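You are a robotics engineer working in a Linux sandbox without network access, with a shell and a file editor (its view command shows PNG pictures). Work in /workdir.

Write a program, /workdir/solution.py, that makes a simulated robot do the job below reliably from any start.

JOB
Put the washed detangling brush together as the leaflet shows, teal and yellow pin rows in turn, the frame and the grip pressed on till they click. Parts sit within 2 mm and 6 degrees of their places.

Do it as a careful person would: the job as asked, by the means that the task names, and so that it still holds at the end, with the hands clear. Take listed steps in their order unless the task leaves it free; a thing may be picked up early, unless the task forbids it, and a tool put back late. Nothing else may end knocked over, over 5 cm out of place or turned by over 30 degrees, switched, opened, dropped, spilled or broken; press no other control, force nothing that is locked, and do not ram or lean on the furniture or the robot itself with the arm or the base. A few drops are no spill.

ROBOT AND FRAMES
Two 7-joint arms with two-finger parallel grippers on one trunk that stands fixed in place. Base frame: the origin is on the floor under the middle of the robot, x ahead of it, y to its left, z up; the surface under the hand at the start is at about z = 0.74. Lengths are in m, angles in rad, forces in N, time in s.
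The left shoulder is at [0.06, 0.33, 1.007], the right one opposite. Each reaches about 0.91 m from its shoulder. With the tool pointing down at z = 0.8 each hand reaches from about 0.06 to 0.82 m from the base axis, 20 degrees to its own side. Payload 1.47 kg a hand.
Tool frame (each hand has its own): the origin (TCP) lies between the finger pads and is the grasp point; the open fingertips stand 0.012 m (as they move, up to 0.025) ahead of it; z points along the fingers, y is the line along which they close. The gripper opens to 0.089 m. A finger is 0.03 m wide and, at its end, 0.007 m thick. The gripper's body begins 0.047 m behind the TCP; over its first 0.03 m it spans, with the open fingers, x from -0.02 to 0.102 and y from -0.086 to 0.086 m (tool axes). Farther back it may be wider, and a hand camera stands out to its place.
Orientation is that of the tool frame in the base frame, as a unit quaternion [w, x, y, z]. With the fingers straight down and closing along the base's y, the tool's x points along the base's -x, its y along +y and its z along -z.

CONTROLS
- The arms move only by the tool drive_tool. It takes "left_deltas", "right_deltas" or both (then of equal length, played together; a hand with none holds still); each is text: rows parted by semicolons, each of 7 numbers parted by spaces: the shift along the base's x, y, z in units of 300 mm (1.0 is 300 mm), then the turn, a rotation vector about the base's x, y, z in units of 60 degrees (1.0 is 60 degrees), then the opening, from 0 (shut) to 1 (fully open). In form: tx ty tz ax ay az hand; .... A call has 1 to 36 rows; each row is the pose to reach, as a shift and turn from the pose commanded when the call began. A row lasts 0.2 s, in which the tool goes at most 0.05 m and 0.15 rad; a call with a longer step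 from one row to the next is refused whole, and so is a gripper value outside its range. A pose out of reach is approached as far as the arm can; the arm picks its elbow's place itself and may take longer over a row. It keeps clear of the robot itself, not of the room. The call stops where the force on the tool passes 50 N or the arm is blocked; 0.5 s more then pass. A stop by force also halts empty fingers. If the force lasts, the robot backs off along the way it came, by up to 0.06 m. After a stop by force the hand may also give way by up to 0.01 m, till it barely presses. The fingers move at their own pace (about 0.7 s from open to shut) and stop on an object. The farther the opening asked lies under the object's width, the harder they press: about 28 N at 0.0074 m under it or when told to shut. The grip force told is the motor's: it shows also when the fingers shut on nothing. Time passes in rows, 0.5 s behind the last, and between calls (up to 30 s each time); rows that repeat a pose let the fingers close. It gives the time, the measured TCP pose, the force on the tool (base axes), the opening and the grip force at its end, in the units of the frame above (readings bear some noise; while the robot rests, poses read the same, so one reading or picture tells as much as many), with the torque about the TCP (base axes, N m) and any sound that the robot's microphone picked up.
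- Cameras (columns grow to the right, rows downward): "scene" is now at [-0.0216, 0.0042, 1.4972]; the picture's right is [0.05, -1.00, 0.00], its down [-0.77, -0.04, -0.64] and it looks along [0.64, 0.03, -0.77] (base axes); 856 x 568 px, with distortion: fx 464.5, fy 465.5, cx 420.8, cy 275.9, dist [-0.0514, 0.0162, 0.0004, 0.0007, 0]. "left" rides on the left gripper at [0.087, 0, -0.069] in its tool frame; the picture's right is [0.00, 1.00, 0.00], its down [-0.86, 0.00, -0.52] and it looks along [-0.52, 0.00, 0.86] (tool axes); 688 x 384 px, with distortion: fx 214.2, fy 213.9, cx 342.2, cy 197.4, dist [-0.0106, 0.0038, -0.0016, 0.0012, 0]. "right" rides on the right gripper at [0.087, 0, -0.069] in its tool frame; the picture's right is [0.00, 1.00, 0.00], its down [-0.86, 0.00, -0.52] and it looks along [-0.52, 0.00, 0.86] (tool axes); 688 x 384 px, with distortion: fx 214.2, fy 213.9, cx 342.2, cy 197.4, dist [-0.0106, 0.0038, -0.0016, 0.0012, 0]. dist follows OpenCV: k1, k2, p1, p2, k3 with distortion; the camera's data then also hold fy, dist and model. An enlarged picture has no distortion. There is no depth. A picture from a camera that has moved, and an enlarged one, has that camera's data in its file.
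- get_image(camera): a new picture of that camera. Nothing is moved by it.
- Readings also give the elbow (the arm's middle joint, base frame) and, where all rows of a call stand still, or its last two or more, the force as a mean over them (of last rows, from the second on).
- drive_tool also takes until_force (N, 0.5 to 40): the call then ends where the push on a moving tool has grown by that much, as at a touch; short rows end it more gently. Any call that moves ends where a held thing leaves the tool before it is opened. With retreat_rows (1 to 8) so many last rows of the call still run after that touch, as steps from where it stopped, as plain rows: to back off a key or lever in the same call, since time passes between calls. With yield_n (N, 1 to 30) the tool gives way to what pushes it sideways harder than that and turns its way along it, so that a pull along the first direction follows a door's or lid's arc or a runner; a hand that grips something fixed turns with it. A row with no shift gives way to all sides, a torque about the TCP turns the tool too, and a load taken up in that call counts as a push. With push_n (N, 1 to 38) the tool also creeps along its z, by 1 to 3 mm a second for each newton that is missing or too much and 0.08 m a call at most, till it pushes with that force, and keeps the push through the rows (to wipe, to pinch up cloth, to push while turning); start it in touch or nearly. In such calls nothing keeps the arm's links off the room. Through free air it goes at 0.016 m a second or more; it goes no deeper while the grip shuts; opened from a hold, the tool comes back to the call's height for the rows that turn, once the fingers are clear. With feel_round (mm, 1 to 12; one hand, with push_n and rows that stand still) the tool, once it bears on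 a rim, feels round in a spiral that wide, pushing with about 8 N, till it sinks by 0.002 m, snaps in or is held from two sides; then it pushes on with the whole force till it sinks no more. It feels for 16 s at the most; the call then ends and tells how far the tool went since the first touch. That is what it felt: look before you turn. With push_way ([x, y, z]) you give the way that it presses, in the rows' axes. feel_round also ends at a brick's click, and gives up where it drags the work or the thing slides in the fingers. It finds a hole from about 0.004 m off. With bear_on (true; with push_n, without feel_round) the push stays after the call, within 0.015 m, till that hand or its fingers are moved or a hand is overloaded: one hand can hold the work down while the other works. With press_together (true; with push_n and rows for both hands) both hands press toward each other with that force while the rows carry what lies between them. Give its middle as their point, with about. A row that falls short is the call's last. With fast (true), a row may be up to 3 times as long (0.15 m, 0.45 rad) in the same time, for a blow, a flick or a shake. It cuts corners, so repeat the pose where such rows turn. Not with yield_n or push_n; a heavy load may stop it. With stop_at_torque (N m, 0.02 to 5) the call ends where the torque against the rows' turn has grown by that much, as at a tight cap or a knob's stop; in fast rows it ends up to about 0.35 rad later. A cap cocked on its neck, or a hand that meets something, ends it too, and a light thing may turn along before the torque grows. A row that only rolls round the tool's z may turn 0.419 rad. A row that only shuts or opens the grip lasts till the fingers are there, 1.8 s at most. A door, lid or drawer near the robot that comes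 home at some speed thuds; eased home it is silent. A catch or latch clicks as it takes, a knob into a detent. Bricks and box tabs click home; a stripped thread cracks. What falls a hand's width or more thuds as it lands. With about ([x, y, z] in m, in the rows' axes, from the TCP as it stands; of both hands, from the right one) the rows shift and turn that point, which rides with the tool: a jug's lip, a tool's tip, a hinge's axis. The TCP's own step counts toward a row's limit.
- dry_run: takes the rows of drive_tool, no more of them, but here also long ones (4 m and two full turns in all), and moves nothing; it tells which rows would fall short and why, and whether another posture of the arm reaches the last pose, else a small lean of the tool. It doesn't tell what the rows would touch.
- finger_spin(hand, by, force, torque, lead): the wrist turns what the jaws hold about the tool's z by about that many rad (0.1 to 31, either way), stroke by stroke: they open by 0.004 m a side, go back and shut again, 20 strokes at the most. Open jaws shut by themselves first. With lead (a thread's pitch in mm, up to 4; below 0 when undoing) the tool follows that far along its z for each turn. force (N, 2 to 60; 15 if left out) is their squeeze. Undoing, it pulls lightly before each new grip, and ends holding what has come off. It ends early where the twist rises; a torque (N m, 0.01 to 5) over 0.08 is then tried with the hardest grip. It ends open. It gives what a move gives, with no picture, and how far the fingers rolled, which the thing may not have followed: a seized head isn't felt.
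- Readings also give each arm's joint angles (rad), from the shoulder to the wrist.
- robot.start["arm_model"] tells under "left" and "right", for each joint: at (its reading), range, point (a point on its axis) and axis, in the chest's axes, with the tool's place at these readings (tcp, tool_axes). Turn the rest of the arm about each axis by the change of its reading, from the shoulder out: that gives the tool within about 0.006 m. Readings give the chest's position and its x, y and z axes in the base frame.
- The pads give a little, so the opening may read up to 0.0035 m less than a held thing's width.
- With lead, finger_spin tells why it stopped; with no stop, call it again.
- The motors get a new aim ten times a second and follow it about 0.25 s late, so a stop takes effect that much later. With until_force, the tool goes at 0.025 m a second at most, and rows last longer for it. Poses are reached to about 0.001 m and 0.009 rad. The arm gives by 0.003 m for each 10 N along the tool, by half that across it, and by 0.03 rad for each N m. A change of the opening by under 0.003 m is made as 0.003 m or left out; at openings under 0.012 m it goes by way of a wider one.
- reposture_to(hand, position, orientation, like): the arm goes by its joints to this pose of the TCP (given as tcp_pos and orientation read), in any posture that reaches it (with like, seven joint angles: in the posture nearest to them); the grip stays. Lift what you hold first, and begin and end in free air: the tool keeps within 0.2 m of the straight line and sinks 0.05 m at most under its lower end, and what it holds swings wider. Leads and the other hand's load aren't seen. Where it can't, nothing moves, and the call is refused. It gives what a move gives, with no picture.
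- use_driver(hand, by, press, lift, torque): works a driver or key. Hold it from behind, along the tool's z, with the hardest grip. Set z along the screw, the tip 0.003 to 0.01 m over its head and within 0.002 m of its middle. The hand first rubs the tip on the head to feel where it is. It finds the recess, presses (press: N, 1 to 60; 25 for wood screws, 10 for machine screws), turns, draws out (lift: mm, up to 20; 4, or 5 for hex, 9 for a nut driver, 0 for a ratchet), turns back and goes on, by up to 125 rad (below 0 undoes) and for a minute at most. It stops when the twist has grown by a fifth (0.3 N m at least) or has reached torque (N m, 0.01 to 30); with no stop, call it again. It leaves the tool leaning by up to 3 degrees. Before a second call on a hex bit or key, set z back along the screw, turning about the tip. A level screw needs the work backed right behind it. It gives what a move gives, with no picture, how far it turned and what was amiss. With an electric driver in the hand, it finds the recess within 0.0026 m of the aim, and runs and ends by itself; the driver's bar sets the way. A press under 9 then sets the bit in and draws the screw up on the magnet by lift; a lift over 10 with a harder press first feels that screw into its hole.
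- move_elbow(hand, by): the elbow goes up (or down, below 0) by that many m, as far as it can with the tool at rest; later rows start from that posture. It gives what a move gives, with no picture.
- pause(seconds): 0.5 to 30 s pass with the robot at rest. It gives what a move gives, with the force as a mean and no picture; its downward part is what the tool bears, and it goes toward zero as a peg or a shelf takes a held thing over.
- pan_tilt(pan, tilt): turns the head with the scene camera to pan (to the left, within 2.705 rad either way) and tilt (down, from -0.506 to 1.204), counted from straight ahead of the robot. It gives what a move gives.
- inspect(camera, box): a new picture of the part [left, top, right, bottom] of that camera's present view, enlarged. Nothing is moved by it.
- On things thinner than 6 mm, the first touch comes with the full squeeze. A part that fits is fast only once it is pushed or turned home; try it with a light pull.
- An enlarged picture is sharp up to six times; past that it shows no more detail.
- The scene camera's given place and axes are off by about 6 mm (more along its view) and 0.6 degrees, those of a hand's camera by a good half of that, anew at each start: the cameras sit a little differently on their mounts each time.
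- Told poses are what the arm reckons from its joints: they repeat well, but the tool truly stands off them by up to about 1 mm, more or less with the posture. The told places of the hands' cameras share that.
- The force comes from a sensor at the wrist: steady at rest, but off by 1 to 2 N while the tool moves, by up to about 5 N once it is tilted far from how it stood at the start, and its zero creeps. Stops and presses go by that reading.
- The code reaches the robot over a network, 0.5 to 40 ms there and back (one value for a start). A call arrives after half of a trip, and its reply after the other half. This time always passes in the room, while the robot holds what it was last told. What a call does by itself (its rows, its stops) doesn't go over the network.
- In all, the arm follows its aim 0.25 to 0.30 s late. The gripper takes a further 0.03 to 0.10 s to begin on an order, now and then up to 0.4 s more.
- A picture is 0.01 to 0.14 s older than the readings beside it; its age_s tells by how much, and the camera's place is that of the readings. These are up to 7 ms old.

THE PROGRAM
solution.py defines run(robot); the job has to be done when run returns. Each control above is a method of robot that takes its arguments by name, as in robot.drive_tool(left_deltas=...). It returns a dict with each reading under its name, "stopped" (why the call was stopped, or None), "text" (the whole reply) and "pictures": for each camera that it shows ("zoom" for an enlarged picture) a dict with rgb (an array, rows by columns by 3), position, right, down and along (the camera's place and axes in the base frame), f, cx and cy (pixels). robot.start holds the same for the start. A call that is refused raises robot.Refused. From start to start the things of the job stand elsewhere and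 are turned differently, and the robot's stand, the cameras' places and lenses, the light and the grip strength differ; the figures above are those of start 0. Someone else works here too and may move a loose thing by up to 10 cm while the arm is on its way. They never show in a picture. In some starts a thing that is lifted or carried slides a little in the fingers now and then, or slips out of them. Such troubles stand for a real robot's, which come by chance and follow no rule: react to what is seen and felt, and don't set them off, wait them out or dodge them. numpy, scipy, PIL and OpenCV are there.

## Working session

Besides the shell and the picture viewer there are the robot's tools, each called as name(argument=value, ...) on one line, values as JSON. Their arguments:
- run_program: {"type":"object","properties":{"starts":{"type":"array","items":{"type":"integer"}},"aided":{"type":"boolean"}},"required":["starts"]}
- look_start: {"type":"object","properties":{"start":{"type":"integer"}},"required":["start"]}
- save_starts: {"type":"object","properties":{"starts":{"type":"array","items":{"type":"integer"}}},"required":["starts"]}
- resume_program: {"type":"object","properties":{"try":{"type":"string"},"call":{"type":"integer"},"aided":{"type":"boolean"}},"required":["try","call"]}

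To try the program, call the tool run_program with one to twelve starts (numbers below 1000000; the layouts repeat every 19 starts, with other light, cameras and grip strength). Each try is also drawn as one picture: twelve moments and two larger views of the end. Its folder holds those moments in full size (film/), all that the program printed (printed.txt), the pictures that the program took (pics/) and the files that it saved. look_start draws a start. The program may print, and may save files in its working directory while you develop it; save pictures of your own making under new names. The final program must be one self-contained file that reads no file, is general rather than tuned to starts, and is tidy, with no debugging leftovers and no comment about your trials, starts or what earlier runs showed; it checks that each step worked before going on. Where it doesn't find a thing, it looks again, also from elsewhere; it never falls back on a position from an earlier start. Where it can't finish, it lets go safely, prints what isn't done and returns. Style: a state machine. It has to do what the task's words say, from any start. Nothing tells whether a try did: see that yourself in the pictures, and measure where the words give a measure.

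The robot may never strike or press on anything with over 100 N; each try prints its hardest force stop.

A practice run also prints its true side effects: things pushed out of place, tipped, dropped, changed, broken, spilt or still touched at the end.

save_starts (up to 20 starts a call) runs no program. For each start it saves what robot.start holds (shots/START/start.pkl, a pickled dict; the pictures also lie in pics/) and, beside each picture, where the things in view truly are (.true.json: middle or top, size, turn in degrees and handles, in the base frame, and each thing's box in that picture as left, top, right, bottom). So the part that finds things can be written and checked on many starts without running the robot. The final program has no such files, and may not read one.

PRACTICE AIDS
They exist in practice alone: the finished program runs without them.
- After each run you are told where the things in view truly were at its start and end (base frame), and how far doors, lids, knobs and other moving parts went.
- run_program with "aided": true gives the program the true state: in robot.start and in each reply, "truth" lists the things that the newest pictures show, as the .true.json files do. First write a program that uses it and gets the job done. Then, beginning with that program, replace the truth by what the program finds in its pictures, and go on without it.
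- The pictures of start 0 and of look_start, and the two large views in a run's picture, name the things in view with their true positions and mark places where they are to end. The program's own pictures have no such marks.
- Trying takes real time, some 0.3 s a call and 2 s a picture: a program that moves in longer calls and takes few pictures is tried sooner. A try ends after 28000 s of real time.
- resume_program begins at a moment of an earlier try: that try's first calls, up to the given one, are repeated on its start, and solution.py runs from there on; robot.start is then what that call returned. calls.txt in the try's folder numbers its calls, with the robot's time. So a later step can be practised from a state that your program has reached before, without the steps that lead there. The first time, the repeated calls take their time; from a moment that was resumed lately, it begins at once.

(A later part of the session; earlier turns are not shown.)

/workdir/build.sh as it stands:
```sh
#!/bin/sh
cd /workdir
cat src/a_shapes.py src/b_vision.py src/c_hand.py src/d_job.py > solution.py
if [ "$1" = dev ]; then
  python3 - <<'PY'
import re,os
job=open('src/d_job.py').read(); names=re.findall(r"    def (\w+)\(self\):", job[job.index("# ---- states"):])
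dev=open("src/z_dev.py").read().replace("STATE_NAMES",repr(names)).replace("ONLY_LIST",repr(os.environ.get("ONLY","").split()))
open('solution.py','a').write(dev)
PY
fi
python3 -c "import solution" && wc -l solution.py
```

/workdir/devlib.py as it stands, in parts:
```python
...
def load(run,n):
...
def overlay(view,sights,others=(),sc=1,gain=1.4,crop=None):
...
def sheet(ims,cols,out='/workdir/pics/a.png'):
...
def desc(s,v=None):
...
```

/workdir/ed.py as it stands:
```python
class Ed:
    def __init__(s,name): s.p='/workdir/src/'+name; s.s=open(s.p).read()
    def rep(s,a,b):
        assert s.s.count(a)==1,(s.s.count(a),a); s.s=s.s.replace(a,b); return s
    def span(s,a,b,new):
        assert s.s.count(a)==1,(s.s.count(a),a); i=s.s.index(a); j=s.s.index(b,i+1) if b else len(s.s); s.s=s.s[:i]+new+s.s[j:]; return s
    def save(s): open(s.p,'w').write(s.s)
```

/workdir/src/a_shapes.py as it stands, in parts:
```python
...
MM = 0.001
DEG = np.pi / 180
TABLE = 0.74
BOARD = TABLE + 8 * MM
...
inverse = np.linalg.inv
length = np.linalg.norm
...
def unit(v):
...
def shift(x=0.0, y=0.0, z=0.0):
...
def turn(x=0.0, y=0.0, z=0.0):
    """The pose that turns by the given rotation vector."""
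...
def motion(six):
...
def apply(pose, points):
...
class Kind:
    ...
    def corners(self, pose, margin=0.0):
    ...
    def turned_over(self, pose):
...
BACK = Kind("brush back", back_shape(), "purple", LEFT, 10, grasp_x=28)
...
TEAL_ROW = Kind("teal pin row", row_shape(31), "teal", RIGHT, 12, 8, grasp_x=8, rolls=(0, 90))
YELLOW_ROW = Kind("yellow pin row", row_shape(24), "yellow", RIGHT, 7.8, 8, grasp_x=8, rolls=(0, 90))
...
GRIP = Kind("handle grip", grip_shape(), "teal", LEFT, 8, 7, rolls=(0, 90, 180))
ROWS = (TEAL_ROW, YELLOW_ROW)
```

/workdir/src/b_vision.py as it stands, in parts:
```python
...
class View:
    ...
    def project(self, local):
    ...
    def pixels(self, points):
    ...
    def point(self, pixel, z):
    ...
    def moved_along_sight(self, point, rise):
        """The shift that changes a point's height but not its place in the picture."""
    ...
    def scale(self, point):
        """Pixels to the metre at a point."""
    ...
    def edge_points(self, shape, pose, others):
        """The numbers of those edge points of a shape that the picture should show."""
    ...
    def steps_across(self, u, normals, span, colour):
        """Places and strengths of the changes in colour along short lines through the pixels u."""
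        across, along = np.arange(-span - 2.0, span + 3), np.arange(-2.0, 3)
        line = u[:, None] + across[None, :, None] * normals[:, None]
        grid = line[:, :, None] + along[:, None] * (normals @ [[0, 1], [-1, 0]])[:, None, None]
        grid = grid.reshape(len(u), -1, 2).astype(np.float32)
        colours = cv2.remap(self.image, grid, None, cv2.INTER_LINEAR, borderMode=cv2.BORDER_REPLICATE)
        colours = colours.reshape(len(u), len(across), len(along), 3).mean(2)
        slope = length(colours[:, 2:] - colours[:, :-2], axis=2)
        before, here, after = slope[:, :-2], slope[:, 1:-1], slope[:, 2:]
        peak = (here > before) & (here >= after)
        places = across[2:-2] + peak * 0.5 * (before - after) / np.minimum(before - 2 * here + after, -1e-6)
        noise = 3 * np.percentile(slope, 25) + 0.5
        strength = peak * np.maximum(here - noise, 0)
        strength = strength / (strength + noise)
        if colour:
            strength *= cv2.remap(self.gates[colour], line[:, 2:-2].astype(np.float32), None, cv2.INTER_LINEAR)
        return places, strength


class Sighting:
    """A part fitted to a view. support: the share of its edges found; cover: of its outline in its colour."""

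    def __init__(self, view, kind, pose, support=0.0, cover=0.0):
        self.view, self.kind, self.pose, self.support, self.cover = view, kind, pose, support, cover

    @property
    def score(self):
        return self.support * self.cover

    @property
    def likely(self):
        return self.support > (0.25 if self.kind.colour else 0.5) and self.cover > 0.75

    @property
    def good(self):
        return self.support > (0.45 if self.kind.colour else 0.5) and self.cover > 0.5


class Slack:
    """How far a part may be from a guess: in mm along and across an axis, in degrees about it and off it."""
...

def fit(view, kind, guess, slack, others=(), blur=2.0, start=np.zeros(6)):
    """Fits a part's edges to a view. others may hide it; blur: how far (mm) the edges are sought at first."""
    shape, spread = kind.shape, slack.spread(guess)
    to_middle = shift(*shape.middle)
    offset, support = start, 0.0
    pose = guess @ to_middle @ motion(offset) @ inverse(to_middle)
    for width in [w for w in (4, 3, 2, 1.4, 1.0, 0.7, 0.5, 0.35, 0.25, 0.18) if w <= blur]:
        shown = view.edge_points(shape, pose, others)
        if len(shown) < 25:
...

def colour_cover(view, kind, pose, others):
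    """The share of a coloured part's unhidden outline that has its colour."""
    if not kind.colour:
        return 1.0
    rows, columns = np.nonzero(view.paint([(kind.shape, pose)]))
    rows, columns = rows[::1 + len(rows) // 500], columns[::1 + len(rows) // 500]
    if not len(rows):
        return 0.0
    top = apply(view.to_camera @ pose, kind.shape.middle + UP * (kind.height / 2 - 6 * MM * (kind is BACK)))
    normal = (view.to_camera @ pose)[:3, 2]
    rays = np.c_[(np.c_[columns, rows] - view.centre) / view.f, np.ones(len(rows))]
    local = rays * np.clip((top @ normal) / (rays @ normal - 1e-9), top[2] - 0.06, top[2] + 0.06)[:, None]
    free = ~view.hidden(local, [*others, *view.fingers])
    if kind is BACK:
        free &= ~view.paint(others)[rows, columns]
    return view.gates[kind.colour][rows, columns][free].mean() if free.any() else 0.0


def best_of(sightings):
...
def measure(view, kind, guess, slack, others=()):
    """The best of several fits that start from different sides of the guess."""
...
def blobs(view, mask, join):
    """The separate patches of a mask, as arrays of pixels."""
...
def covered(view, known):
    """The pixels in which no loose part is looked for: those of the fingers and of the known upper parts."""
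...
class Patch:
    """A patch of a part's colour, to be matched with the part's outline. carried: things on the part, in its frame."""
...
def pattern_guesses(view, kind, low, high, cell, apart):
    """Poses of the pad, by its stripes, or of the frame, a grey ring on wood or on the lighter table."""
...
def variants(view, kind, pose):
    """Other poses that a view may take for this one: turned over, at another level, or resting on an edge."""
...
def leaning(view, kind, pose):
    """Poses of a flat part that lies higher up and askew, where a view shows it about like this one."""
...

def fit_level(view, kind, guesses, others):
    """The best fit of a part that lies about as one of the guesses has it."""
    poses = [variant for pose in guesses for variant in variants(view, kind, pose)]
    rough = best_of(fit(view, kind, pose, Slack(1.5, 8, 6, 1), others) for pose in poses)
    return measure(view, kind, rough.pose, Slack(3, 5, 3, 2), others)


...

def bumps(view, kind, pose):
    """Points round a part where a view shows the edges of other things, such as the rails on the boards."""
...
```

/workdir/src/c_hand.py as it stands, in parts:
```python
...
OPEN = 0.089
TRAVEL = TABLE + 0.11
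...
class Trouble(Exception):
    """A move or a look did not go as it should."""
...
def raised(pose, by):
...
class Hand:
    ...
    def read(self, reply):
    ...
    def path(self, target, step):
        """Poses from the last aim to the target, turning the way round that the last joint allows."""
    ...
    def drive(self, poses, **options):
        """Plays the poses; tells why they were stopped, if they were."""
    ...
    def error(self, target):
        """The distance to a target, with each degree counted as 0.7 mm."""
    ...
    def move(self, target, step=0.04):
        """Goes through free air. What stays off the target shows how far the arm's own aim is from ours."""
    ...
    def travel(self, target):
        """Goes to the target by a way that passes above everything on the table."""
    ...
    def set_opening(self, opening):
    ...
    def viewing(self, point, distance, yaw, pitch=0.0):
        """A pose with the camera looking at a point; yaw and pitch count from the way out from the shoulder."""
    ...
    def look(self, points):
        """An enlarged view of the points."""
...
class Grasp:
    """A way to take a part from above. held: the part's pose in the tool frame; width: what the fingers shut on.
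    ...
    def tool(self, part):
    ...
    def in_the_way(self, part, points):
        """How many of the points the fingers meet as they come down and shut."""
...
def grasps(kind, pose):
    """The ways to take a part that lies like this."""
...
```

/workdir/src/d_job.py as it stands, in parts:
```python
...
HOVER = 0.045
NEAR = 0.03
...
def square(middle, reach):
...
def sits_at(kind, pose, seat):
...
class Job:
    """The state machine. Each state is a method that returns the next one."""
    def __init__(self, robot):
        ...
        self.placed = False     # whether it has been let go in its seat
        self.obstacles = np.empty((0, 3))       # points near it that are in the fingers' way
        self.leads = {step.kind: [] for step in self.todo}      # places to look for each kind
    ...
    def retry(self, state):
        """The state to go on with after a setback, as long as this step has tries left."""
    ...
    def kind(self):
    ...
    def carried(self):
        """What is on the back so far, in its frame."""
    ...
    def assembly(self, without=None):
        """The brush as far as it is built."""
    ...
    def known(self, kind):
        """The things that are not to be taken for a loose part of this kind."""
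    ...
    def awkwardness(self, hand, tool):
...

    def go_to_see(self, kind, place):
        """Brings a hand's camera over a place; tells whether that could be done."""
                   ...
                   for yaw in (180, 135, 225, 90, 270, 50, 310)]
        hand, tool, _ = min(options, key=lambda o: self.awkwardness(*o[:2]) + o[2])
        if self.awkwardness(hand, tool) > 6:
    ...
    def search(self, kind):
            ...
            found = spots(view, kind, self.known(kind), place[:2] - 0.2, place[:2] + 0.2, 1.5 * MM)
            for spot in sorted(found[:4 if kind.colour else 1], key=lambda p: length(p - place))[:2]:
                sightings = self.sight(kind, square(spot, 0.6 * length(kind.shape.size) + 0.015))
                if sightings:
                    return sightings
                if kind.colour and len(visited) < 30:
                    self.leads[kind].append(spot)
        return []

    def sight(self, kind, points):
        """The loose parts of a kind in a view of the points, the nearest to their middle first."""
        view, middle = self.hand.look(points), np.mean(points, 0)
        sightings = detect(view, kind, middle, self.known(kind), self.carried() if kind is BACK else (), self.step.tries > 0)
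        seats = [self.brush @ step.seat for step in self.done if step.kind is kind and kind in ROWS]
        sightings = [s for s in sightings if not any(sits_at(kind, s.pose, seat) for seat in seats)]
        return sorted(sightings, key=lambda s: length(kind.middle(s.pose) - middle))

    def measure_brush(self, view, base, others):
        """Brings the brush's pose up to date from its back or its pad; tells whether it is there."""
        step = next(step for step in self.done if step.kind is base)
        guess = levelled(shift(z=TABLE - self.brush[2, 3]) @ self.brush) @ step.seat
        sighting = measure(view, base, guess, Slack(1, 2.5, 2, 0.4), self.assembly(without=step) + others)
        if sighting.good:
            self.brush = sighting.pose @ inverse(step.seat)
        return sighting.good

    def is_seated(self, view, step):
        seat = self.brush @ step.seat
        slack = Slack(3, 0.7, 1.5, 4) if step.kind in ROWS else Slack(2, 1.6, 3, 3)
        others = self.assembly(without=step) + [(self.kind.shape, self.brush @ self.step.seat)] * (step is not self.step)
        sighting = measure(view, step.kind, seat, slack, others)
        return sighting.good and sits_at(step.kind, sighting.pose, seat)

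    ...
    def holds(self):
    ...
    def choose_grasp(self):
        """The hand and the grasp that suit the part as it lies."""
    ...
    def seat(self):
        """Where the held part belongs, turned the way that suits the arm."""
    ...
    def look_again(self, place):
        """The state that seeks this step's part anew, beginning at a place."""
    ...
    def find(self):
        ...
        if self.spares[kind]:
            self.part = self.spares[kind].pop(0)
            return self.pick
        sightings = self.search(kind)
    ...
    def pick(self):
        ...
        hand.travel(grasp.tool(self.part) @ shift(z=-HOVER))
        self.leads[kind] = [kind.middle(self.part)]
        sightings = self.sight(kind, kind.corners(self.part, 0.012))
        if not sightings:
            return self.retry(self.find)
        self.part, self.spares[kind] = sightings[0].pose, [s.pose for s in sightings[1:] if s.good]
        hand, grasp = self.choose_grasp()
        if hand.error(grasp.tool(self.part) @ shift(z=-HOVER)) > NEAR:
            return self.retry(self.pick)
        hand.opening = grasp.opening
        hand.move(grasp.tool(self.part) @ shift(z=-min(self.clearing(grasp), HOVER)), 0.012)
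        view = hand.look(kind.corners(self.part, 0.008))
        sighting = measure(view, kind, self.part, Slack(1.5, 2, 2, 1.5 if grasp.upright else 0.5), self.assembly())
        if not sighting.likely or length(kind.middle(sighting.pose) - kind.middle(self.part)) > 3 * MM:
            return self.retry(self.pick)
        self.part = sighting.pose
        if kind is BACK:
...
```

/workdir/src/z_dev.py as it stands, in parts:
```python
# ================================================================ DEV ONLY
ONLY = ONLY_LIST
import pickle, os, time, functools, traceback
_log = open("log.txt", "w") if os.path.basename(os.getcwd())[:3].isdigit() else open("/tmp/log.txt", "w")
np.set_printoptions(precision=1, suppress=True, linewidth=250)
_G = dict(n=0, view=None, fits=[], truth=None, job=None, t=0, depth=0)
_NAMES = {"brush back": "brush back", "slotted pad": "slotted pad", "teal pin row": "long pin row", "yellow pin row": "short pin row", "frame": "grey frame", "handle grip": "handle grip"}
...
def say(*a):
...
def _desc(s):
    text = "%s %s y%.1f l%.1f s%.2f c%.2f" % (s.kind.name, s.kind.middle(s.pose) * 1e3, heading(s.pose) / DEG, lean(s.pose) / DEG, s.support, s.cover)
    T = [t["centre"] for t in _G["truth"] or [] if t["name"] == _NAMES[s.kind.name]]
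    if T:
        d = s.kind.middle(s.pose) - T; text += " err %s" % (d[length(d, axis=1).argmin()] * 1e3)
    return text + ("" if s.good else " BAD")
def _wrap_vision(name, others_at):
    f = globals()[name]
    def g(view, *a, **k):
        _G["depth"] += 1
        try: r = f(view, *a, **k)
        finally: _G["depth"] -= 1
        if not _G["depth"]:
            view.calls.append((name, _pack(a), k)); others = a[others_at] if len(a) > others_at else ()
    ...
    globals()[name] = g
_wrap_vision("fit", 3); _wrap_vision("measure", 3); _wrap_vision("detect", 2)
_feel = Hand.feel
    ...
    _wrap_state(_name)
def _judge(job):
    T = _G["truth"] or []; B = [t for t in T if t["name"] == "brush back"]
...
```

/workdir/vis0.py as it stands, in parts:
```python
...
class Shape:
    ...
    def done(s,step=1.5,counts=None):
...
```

```bash
cd /workdir; cat > e3.py <<'E'
from ed import Ed
e=Ed('b_vision.py')
e.rep('''        return places, strength


class Sighting:''','''        return places, strength

    def evidence(self, kind, pose, others, width):
        """What the picture shows within about so many mm of a part's edges, if enough of them are in view.

        For each edge point: how it moves with the part, and the steps in colour near it; and the width in pixels.
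        """
        shape, to_camera = kind.shape, self.to_camera @ pose
        shown = self.edge_points(shape, pose, others)
        if len(shown) < 25:
            return None
        local = apply(to_camera, shape.points[shown])
        u = self.project(local)
        ahead = self.project(local + 1e-4 * shape.directions[shown] @ to_camera[:3, :3].T)
        normals = unit(ahead - u) @ [[0, 1], [-1, 0]]
        sigma = max(0.7, width * MM * self.scale(kind.middle(pose)))
        pull = np.c_[normals * self.f, -(normals * (u - self.centre)).sum(1)] / local[:, 2:] @ to_camera[:3, :3]
        jacobian = np.c_[pull, np.cross(shape.points[shown] - shape.middle, pull)]
        return jacobian, *self.steps_across(u, normals, int(3 * sigma) + 4, kind.colour), sigma


class Sighting:''')
e.span("def fit(view, kind, guess,","def colour_cover",'''def fit(views, kind, guess, slack, others=(), blur=2.0, start=np.zeros(6)):
    """Fits a part's edges to a view or to several. others may hide it; blur: how far (mm) they are sought at first."""
    views, spread, to_middle = np.atleast_1d(views), slack.spread(guess), shift(*kind.shape.middle)
    offset, found = start, []
    pose = guess @ to_middle @ motion(offset) @ inverse(to_middle)
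    for width in [w for w in (4, 3, 2, 1.4, 1.0, 0.7, 0.5, 0.35, 0.25, 0.18) if w <= blur]:
        evidence = [view.evidence(kind, pose, others, width) for view in views]
        if None in evidence:
            return Sighting(views[0], kind, guess)
        step = np.zeros(6)
        for _ in range(10):
            matrix, vector, found = np.diag(spread ** -2), -offset / spread ** 2, []
            for jacobian, places, strength, sigma in evidence:
                weights = strength * np.exp(-0.5 * ((places - (jacobian @ step)[:, None]) / sigma) ** 2)
                total = weights.sum(1)
                aims = (weights * places).sum(1) / np.maximum(total, 1e-9)
                trust = total / (total + 0.15) / sigma ** 2 * min(1.0, 12 / width / len(total))
                matrix, vector = matrix + jacobian.T @ (jacobian * trust[:, None]), vector + jacobian.T @ (trust * aims)
                found.append(np.minimum(total / 0.3, 1).mean())
            step = np.linalg.solve(matrix, vector)
        offset = offset + step
        pose = guess @ to_middle @ motion(offset) @ inverse(to_middle)
    cover = np.mean([colour_cover(view, kind, pose, others) for view in views])
    return Sighting(views[0], kind, pose, np.mean(found), cover)


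''')
e.span("def fit_level(view","def bumps(",'''def patches(view, kind, known, carried=()):
    """The patches of a part's colour that are about its size."""
    blocked = covered(view, known)
    join = view.scale(view.point(view.size / 2, BOARD)) * (4 if kind is BACK else 2.5) * MM
    found = [Patch(view, kind, pixels, blocked, carried) for pixels in blobs(view, view.masks[kind.colour] & ~blocked, join)]
    return [patch for patch in found if patch.plausible]


def detect(view, kind, near, known=(), carried=(), fallen=False):
    """All parts of a kind that a hand's view shows at rest. fallen: whether a flat one may lie askew on something."""
    if kind.colour:
        guesses = [patch.poses([turn(x=roll * DEG) for roll in kind.rolls]) for patch in patches(view, kind, known, carried)]
    else:
        guesses = [poses for _, poses in pattern_guesses(view, kind, near[:2] - 0.12, near[:2] + 0.12, 1.25 * MM, 0.008)]
    sightings = []
    for poses in filter(None, guesses):
        others = [*known, *[(shape, poses[0] @ on) for shape, on in carried]]
        level = [variant for pose in poses for variant in variants(view, kind, pose)]
        rough = best_of(fit(view, kind, pose, Slack(1.5, 8, 6, 1), others) for pose in level)
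        best = measure(view, kind, rough.pose, Slack(3, 5, 3, 2), others)
        if fallen and not kind.colour and best.score < 0.7:
            rough = best_of(fit(view, kind, pose, Slack(6, 6, 8, 8), others, 3.0) for pose in leaning(view, kind, poses[0]))
            askew = measure(view, kind, rough.pose, Slack(3, 3, 3, 4), others)
            best = askew if askew.score > best.score + 0.06 else best
        sightings.append(best)
    sightings = sorted((s for s in sightings if s.likely), key=lambda s: -s.score)
    return sightings if kind in ROWS else sightings[:1]


def triangulate(view, second, kind, pose, known):
    """The pose, moved along the first view's line of sight to where the second view has the part's colour."""
    rises = np.arange(TABLE, TABLE + 0.06, 1 * MM) - kind.middle(pose)[2]
    poses = [view.moved_along_sight(kind.middle(pose), rise) @ pose for rise in rises]
    coloured = np.where(covered(second, known), 0.3, second.masks[kind.colour]).astype(np.float32)
    u = np.array([second.pixels(apply(p, kind.shape.points[::5])) for p in poses], np.float32)
    return poses[cv2.remap(cv2.GaussianBlur(coloured, (0, 0), 3), u, None, cv2.INTER_LINEAR).mean(1).argmax()]


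def examine(views, kind, near, known):
    """The small coloured part nearest to a place, however it lies, from two views."""
    attitudes = [turn(y=slope * DEG) @ turn(x=roll * DEG)
                 for roll in range(0, max(kind.rolls) + 31, 15) for slope in (0, -15, 15)]
    guesses = []
    for view, second in (views, views[::-1]):
        for patch in sorted(patches(view, kind, known), key=lambda patch: length((patch.place - near)[:2]))[:1]:
            guesses += [triangulate(view, second, kind, pose, known) for pose in patch.poses(attitudes, True)[:8]]
    if not guesses:
        return []
    rough = best_of(fit(views, kind, pose, Slack(3, 3, 10, 10), known, 3.0) for pose in guesses)
    poses = [rough.pose, kind.turned_over(rough.pose)] if kind is GRIP else [rough.pose]
    best = best_of(measure(views, kind, pose, Slack(1.5, 1.5, 5, 6), known) for pose in poses)
    return [best] if best.likely else []


''')
e.save()

e=Ed('d_job.py')
e.span("    def go_to_see(self, kind, place):","        hand, tool, _ = min(",'''    def go_to_see(self, kind, place, distance=0.22, yaws=(180, 135, 225, 90, 270, 50, 310)):
        """Brings a hand's camera over a place; tells whether that could be done."""
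        hands = [self.hand] if self.grasp else [self.hands[kind.side], self.hands[-kind.side]]
        options = [(hand, hand.viewing(place, distance, yaw * DEG, pitch * DEG), order + pitch / 15)
                   for order, hand in zip((0, 4), hands) for pitch in (0, 12, 24, 36) for yaw in yaws]
''')
e.span("            for spot in sorted(found[:4","    def measure_brush",'''            for spot in sorted(found[:4 if kind.colour else 1], key=lambda p: length(p - place))[:2]:
                self.exact = kind in SMALL and (self.step.tries > 0 or len(visited) > 1)
                reach = 0.6 * length(kind.shape.size) + 0.015
                sightings = self.sight_twice(kind, spot) if self.exact else self.sight(kind, square(spot, reach))
                if sightings:
                    return sightings
                if kind.colour and len(visited) < 30:
                    self.leads[kind].append(spot)
        return []

    def loose(self, sightings):
        """The sightings without those of rows that are in their slots."""
        return [s for s in sightings if not any(step.kind is s.kind and sits_at(s.kind, s.pose, self.brush @ step.seat)
                                                for step in self.done if step.kind in ROWS)]

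    def sight(self, kind, points):
        """The loose parts of a kind in a view of the points, the nearest to their middle first."""
        view, middle = self.hand.look(points), np.mean(points, 0)
        sightings = detect(view, kind, middle, self.known(kind), self.carried() if kind is BACK else (), self.step.tries > 0)
        return sorted(self.loose(sightings), key=lambda s: length(kind.middle(s.pose) - middle))

    def sight_twice(self, kind, place):
        """The loose part at a place, however it lies, from two sides."""
        views = []
        for yaws in ((130, 105, 80, 150), (230, 255, 280, 210)):
            if not self.go_to_see(kind, place, 0.17, yaws):
                return []
            views.append(self.hand.look(square(place, 0.6 * length(kind.shape.size) + 0.025)))
        return self.loose(examine(views, kind, place, self.known(kind)))

''')
e.rep('''        self.obstacles = np.empty((0, 3))       # points''','''        self.exact = False      # whether it has been measured from two sides
        self.obstacles = np.empty((0, 3))       # points''')
e.rep("            self.part = self.spares[kind].pop(0)\n","            self.part, self.exact = self.spares[kind].pop(0), False\n")
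e.span("        self.leads[kind] = [kind.middle(self.part)]\n        sightings = self.sight(","        hand.opening = grasp.opening",'''        self.leads[kind] = [kind.middle(self.part)]
        if not self.exact:
            sightings = self.sight(kind, kind.corners(self.part, 0.012))
            if not sightings:
                return self.retry(self.find)
            self.part, self.spares[kind] = sightings[0].pose, [s.pose for s in sightings[1:] if s.good]
            hand, grasp = self.choose_grasp()
            if hand.error(grasp.tool(self.part) @ shift(z=-HOVER)) > NEAR:
                return self.retry(self.pick)
''')
e.rep('''        sighting = measure(view, kind, self.part, Slack(1.5, 2, 2, 1.5 if grasp.upright else 0.5), self.assembly())
        if not sighting.likely or length(kind.middle(sighting.pose) - kind.middle(self.part)) > 3 * MM:
            return self.retry(self.pick)
''','''        sighting = measure(view, kind, self.part, Slack(0.3, 1, 1, 0.3) if self.exact else Slack(1.5, 2, 2, 1.5), self.assembly())
        if not sighting.likely or length(kind.middle(sighting.pose) - kind.middle(self.part)) > 3 * MM:
            return self.look_again(kind.middle(self.part))
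''')
e.save()
Ed('a_shapes.py').rep("ROWS = (TEAL_ROW, YELLOW_ROW)","ROWS = (TEAL_ROW, YELLOW_ROW)\nSMALL = (*ROWS, GRIP)").save()

e=Ed('z_dev.py')
e.rep("ONLY = ONLY_LIST\n","ONLY = ONLY_LIST\nDROP = DROP_LIST\n")
e.rep('''    def g(view, *a, **k):
        _G["depth"] += 1
        try: r = f(view, *a, **k)
        finally: _G["depth"] -= 1
''','''    def g(views, *a, **k):
        _G["depth"] += 1
        try: r = f(views, *a, **k)
        finally: _G["depth"] -= 1
        view = np.atleast_1d(views)[-1]
''')
e.rep('''_wrap_vision("detect", 2)''','''_wrap_vision("detect", 2); _wrap_vision("examine", 2)''')
e.rep('''    T = [t["centre"] for t in _G["truth"] or [] if t["name"] == _NAMES[s.kind.name]]
    if T:
        d = s.kind.middle(s.pose) - T; text += " err %s" % (d[length(d, axis=1).argmin()] * 1e3)
''','''    T = [t for t in _G["truth"] or [] if t["name"] == _NAMES[s.kind.name]]
    if T:
        d = s.kind.middle(s.pose) - [t["centre"] for t in T]; i = length(d, axis=1).argmin(); text += " err %s tilt %s" % (d[i] * 1e3, T[i]["tilt"])
''')
e.rep('''def _judge(job):''','''_choose = Job.choose_grasp
def _choose2(self):
    hand, g = _choose(self); t = g.tool(self.part)
    say("      grasp %s %s w%.0f room %.1f pitch %.0f held %s awk %.1f way %d/%d" % (hand.side, "upright" if g.upright else "passable" if g.passable else "other", g.width * 1e3, g.room * 1e3, g.pitch / DEG, g.held[:3, 3] * 1e3, self.awkwardness(hand, t), g.in_the_way(self.part, self.obstacles), len(self.obstacles)))
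    return hand, g
Job.choose_grasp = _choose2
if DROP:
    _align = Job.align
    def _align2(self):
        step, hand = self.step, self.hand
        rng = _G.setdefault("rng", np.random.default_rng(abs(hash(os.getcwd())) % 2 ** 32))
        if step.kind.name.split()[-1] in DROP and step.tries < 3 and not getattr(step, "dropped", 0) and self.holds():
            step.dropped = 1; u = rng.random(); target = self.grasp.tool(raised(self.seat(), 0.038))
            top = raised(target, max(0, TRAVEL - target[2, 3]))
            if u < 0.65:
                hand.move(raised(hand.aim, max(0.001, TRAVEL - hand.aim[2, 3]) * (1 if u > 0.1 else rng.random())), 0.02)
                poses = hand.path(top, 0.04); k = int(rng.integers(0, max(1, len(poses) - 2))) if u > 0.1 else 0
                hand.drive(poses[:k]); poses = poses[k:k + 3] if u > 0.1 else [raised(hand.aim, 0.01)]
            else:
                hand.travel(shift(*rng.normal(0, 0.008, 2)) @ (top if u < 0.85 else target)); poses = [raised(hand.aim, -0.004)]
            say("      >> DROP u=%.2f at %s" % (u, hand.pose[:3, 3] * 1e3))
            hand.opening = min(hand.gap + 0.008, OPEN); hand.drive(poses); hand.set_opening(0.0)
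            raise Trouble("dropped on purpose")
        return _align(self)
    Job.align = _align2
def _judge(job):''')
e.save()
s=open('build.sh').read().replace('''.split()))
open''','''.split())).replace("DROP_LIST",repr(os.environ.get("DROP","").split()))
open''');open('build.sh','w').write(s)
E
python3 e3.py && ./build.sh dev
python3 - <<'E'
from devlib import *
for n in (84,85,88):
    v=load('017_start3',n); _,a,k=v.calls[0]; t=time.time(); print([desc(s,v) for s in detect(v,*a)],time.time()-t)
for a,b in ((84,85),(88,89)):
    V=[load('017_start3',a),load('017_start3',b)]; _,a,k=V[1].calls[0]; t=time.time(); R=examine(V,a[0],a[1],a[2]); print([desc(s,V[1]) for s in R],time.time()-t)
P=bumps(V[0],YELLOW_ROW,R[0].pose); print(len(P)); G=grasps(YELLOW_ROW,R[0].pose); print(len(G))
for g in G:
    if g.pitch==0 and g.room==0.004: print(g.passable,g.width,g.held[:3,3]*1e3,g.in_the_way(R[0].pose,P))
im=overlay(V[0],R)
for u in V[0].pixels(P): cv2.circle(im,tuple(int(x) for x in u),1,(255,0,0),-1)
sheet([im],1)
E
```

```text
1705 solution.py
['yellow pin row [ 667.2 -170.9  761.3] y1.2 l0.9 s0.73 c1.00 err [0.2 0.1 1.3]', 'yellow pin row [ 672.2 -225.9  760.5] y1.4 l0.4 s0.68 c0.89 err [-0.8  0.1  0.5]'] 1.6020996570587158
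['yellow pin row [ 666.9 -171.1  761. ] y1.0 l0.6 s0.75 c0.99 err [-0.1 -0.1  1. ]', 'yellow pin row [ 672.4 -225.9  760.8] y1.7 l0.6 s0.66 c0.91 err [-0.6  0.1  0.8]'] 1.721555471420288
['yellow pin row [ 548.1 -145.7  749.9] y0.3 l88.9 s0.75 c1.00 err [-0.9 -0.7 -0.1]'] 0.8726162910461426
['yellow pin row [ 666.4 -171.1  760.1] y1.0 l0.4 s0.74 c0.99 err [-0.6 -0.1  0.1]'] 5.539700031280518
['yellow pin row [ 548.6 -144.3  751.7] y1.1 l89.1 s0.72 c0.99 err [-0.4  0.7  1.7]'] 7.569446086883545
2005
258
False 0.024 [ 8.   12.   21.92] 327
False 0.024 [  8.   -12.    21.92] 154
False 0.042076744271363986 [ 6.   -0.   20.33] 167
False 0.042076744271363986 [ 3.   -0.   20.33] 135
False 0.042076744271363986 [-1.   -0.   20.33] 124
False 0.042076744271363986 [-5.   -0.   20.33] 76
False 0.042076744271363986 [-9.   -0.   20.33] 40
False 0.042076744271363986 [-13.    -0.    20.33] 50
False 0.042076744271363986 [-17.    -0.    20.33] 65
True 0.042076744271363986 [-6.    0.   20.33] 167
True 0.042076744271363986 [-3.    0.   20.33] 135
False 0.042076744271363986 [ 1.    0.   20.33] 124
False 0.042076744271363986 [ 5.    0.   20.33] 76
False 0.042076744271363986 [ 9.    0.   20.33] 40
False 0.042076744271363986 [13.    0.   20.33] 50
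False 0.042076744271363986 [17.    0.   20.33] 65
```

View /workdir/pics/a.png

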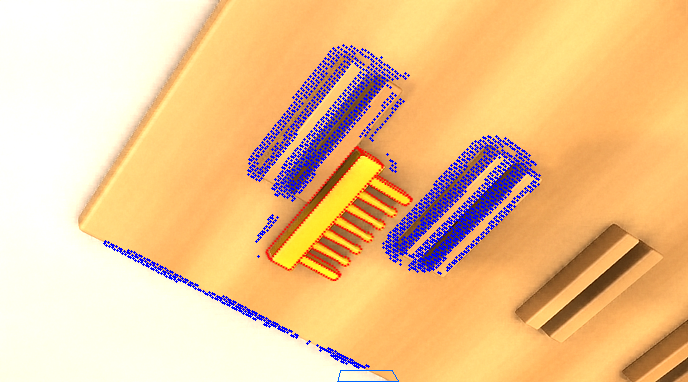

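run_program(starts=[2,6], aided=true)

```text
start 2: the program ran to its end; ended at 702 s after 442 calls; force stops 0; side effects: none; picture: runs/018_start2/film.png
truly, at the start (base frame, m): brush back middle [0.558, 0.183, 0.748], turned -159.0 degrees; slotted pad middle [0.453, 0.478, 0.753], turned 178.0 degrees; long pin row middle [0.517, -0.043, 0.763], turned -100.0 degrees; short pin row middle [0.615, -0.06, 0.76], turned -100.0 degrees; long pin row middle [0.507, -0.097, 0.763], turned -100.0 degrees; short pin row middle [0.606, -0.114, 0.76], turned -100.0 degrees; long pin row middle [0.498, -0.151, 0.763], turned -100.0 degrees; short pin row middle [0.597, -0.168, 0.76], turned -100.0 degrees; long pin row middle [0.489, -0.206, 0.763], turned -100.0 degrees; grey frame middle [0.593, 0.403, 0.759], turned -92.0 degrees; handle grip middle [0.732, 0.39, 0.755], turned 116.0 degrees; parts board middle [0.59, -0.147, 0.747], turned -100.0 degrees; parts board middle [0.584, 0.434, 0.747], turned -92.0 degrees
truly, at the end (base frame, m): brush back middle [0.387, 0.052, 0.747], turned 89.0 degrees; slotted pad middle [0.386, -0.001, 0.753], turned 89.0 degrees; long pin row middle [0.387, 0.038, 0.766], turned -91.0 degrees; short pin row middle [0.386, -0.001, 0.763], turned -91.0 degrees; long pin row middle [0.385, -0.04, 0.766], turned -91.0 degrees; short pin row middle [0.386, -0.027, 0.763], turned -91.0 degrees; long pin row middle [0.386, -0.014, 0.766], turned -91.0 degrees; short pin row middle [0.386, 0.025, 0.763], turned -91.0 degrees; long pin row middle [0.386, 0.012, 0.766], turned -91.0 degrees; grey frame middle [0.386, -0.001, 0.76], turned 89.0 degrees; handle grip middle [0.387, 0.112, 0.756], turned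 -91.0 degrees; folded teal t-shirt middle [0.453, 0.846, 0.769], turned -89.0 degrees

start 6: the program ran to its end; ended at 2273 s after 1631 calls; force stops 12, the hardest at 66 N; side effects: none; picture: runs/018_start6/film.png
truly, at the start (base frame, m): brush back middle [0.642, 0.12, 0.748], turned -24.0 degrees; slotted pad middle [0.514, 0.35, 0.753], turned 61.0 degrees; long pin row middle [0.563, -0.081, 0.763], turned -94.0 degrees; short pin row middle [0.663, -0.087, 0.76], turned -94.0 degrees; long pin row middle [0.56, -0.136, 0.763], turned -94.0 degrees; short pin row middle [0.66, -0.142, 0.76], turned -94.0 degrees; long pin row middle [0.557, -0.191, 0.763], turned -94.0 degrees; short pin row middle [0.656, -0.197, 0.76], turned -94.0 degrees; long pin row middle [0.553, -0.246, 0.763], turned -94.0 degrees; grey frame middle [0.646, 0.387, 0.759], turned -76.0 degrees; handle grip middle [0.629, 0.285, 0.755], turned 37.0 degrees; parts board middle [0.648, -0.176, 0.747], turned -94.0 degrees
truly, at the end (base frame, m): brush back middle [0.388, -0.018, 0.748], turned 87.0 degrees; slotted pad middle [0.385, -0.071, 0.753], turned -93.0 degrees; long pin row middle [0.388, -0.032, 0.766], turned -93.0 degrees; short pin row middle [0.384, -0.097, 0.763], turned -93.0 degrees; long pin row middle [0.386, -0.058, 0.766], turned -93.0 degrees; short pin row middle [0.382, -0.097, 0.761], turned 87.0 degrees; long pin row middle [0.384, -0.11, 0.766], turned -93.0 degrees; short pin row middle [0.386, -0.071, 0.763], turned 87.0 degrees; long pin row middle [0.418, -0.215, 0.756], turned 90.0 degrees; grey frame middle [0.646, 0.387, 0.759], turned -76.0 degrees; handle grip middle [0.629, 0.285, 0.755], turned 37.0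 degrees; folded teal t-shirt middle [0.503, 0.796, 0.769], turned -89.0 degrees
Not done: teal pin row in slot 1; teal pin row in slot 3; yellow pin row in slot 2; yellow pin row in slot 4; yellow pin row in slot 6; frame pressed on; grip pressed in
```

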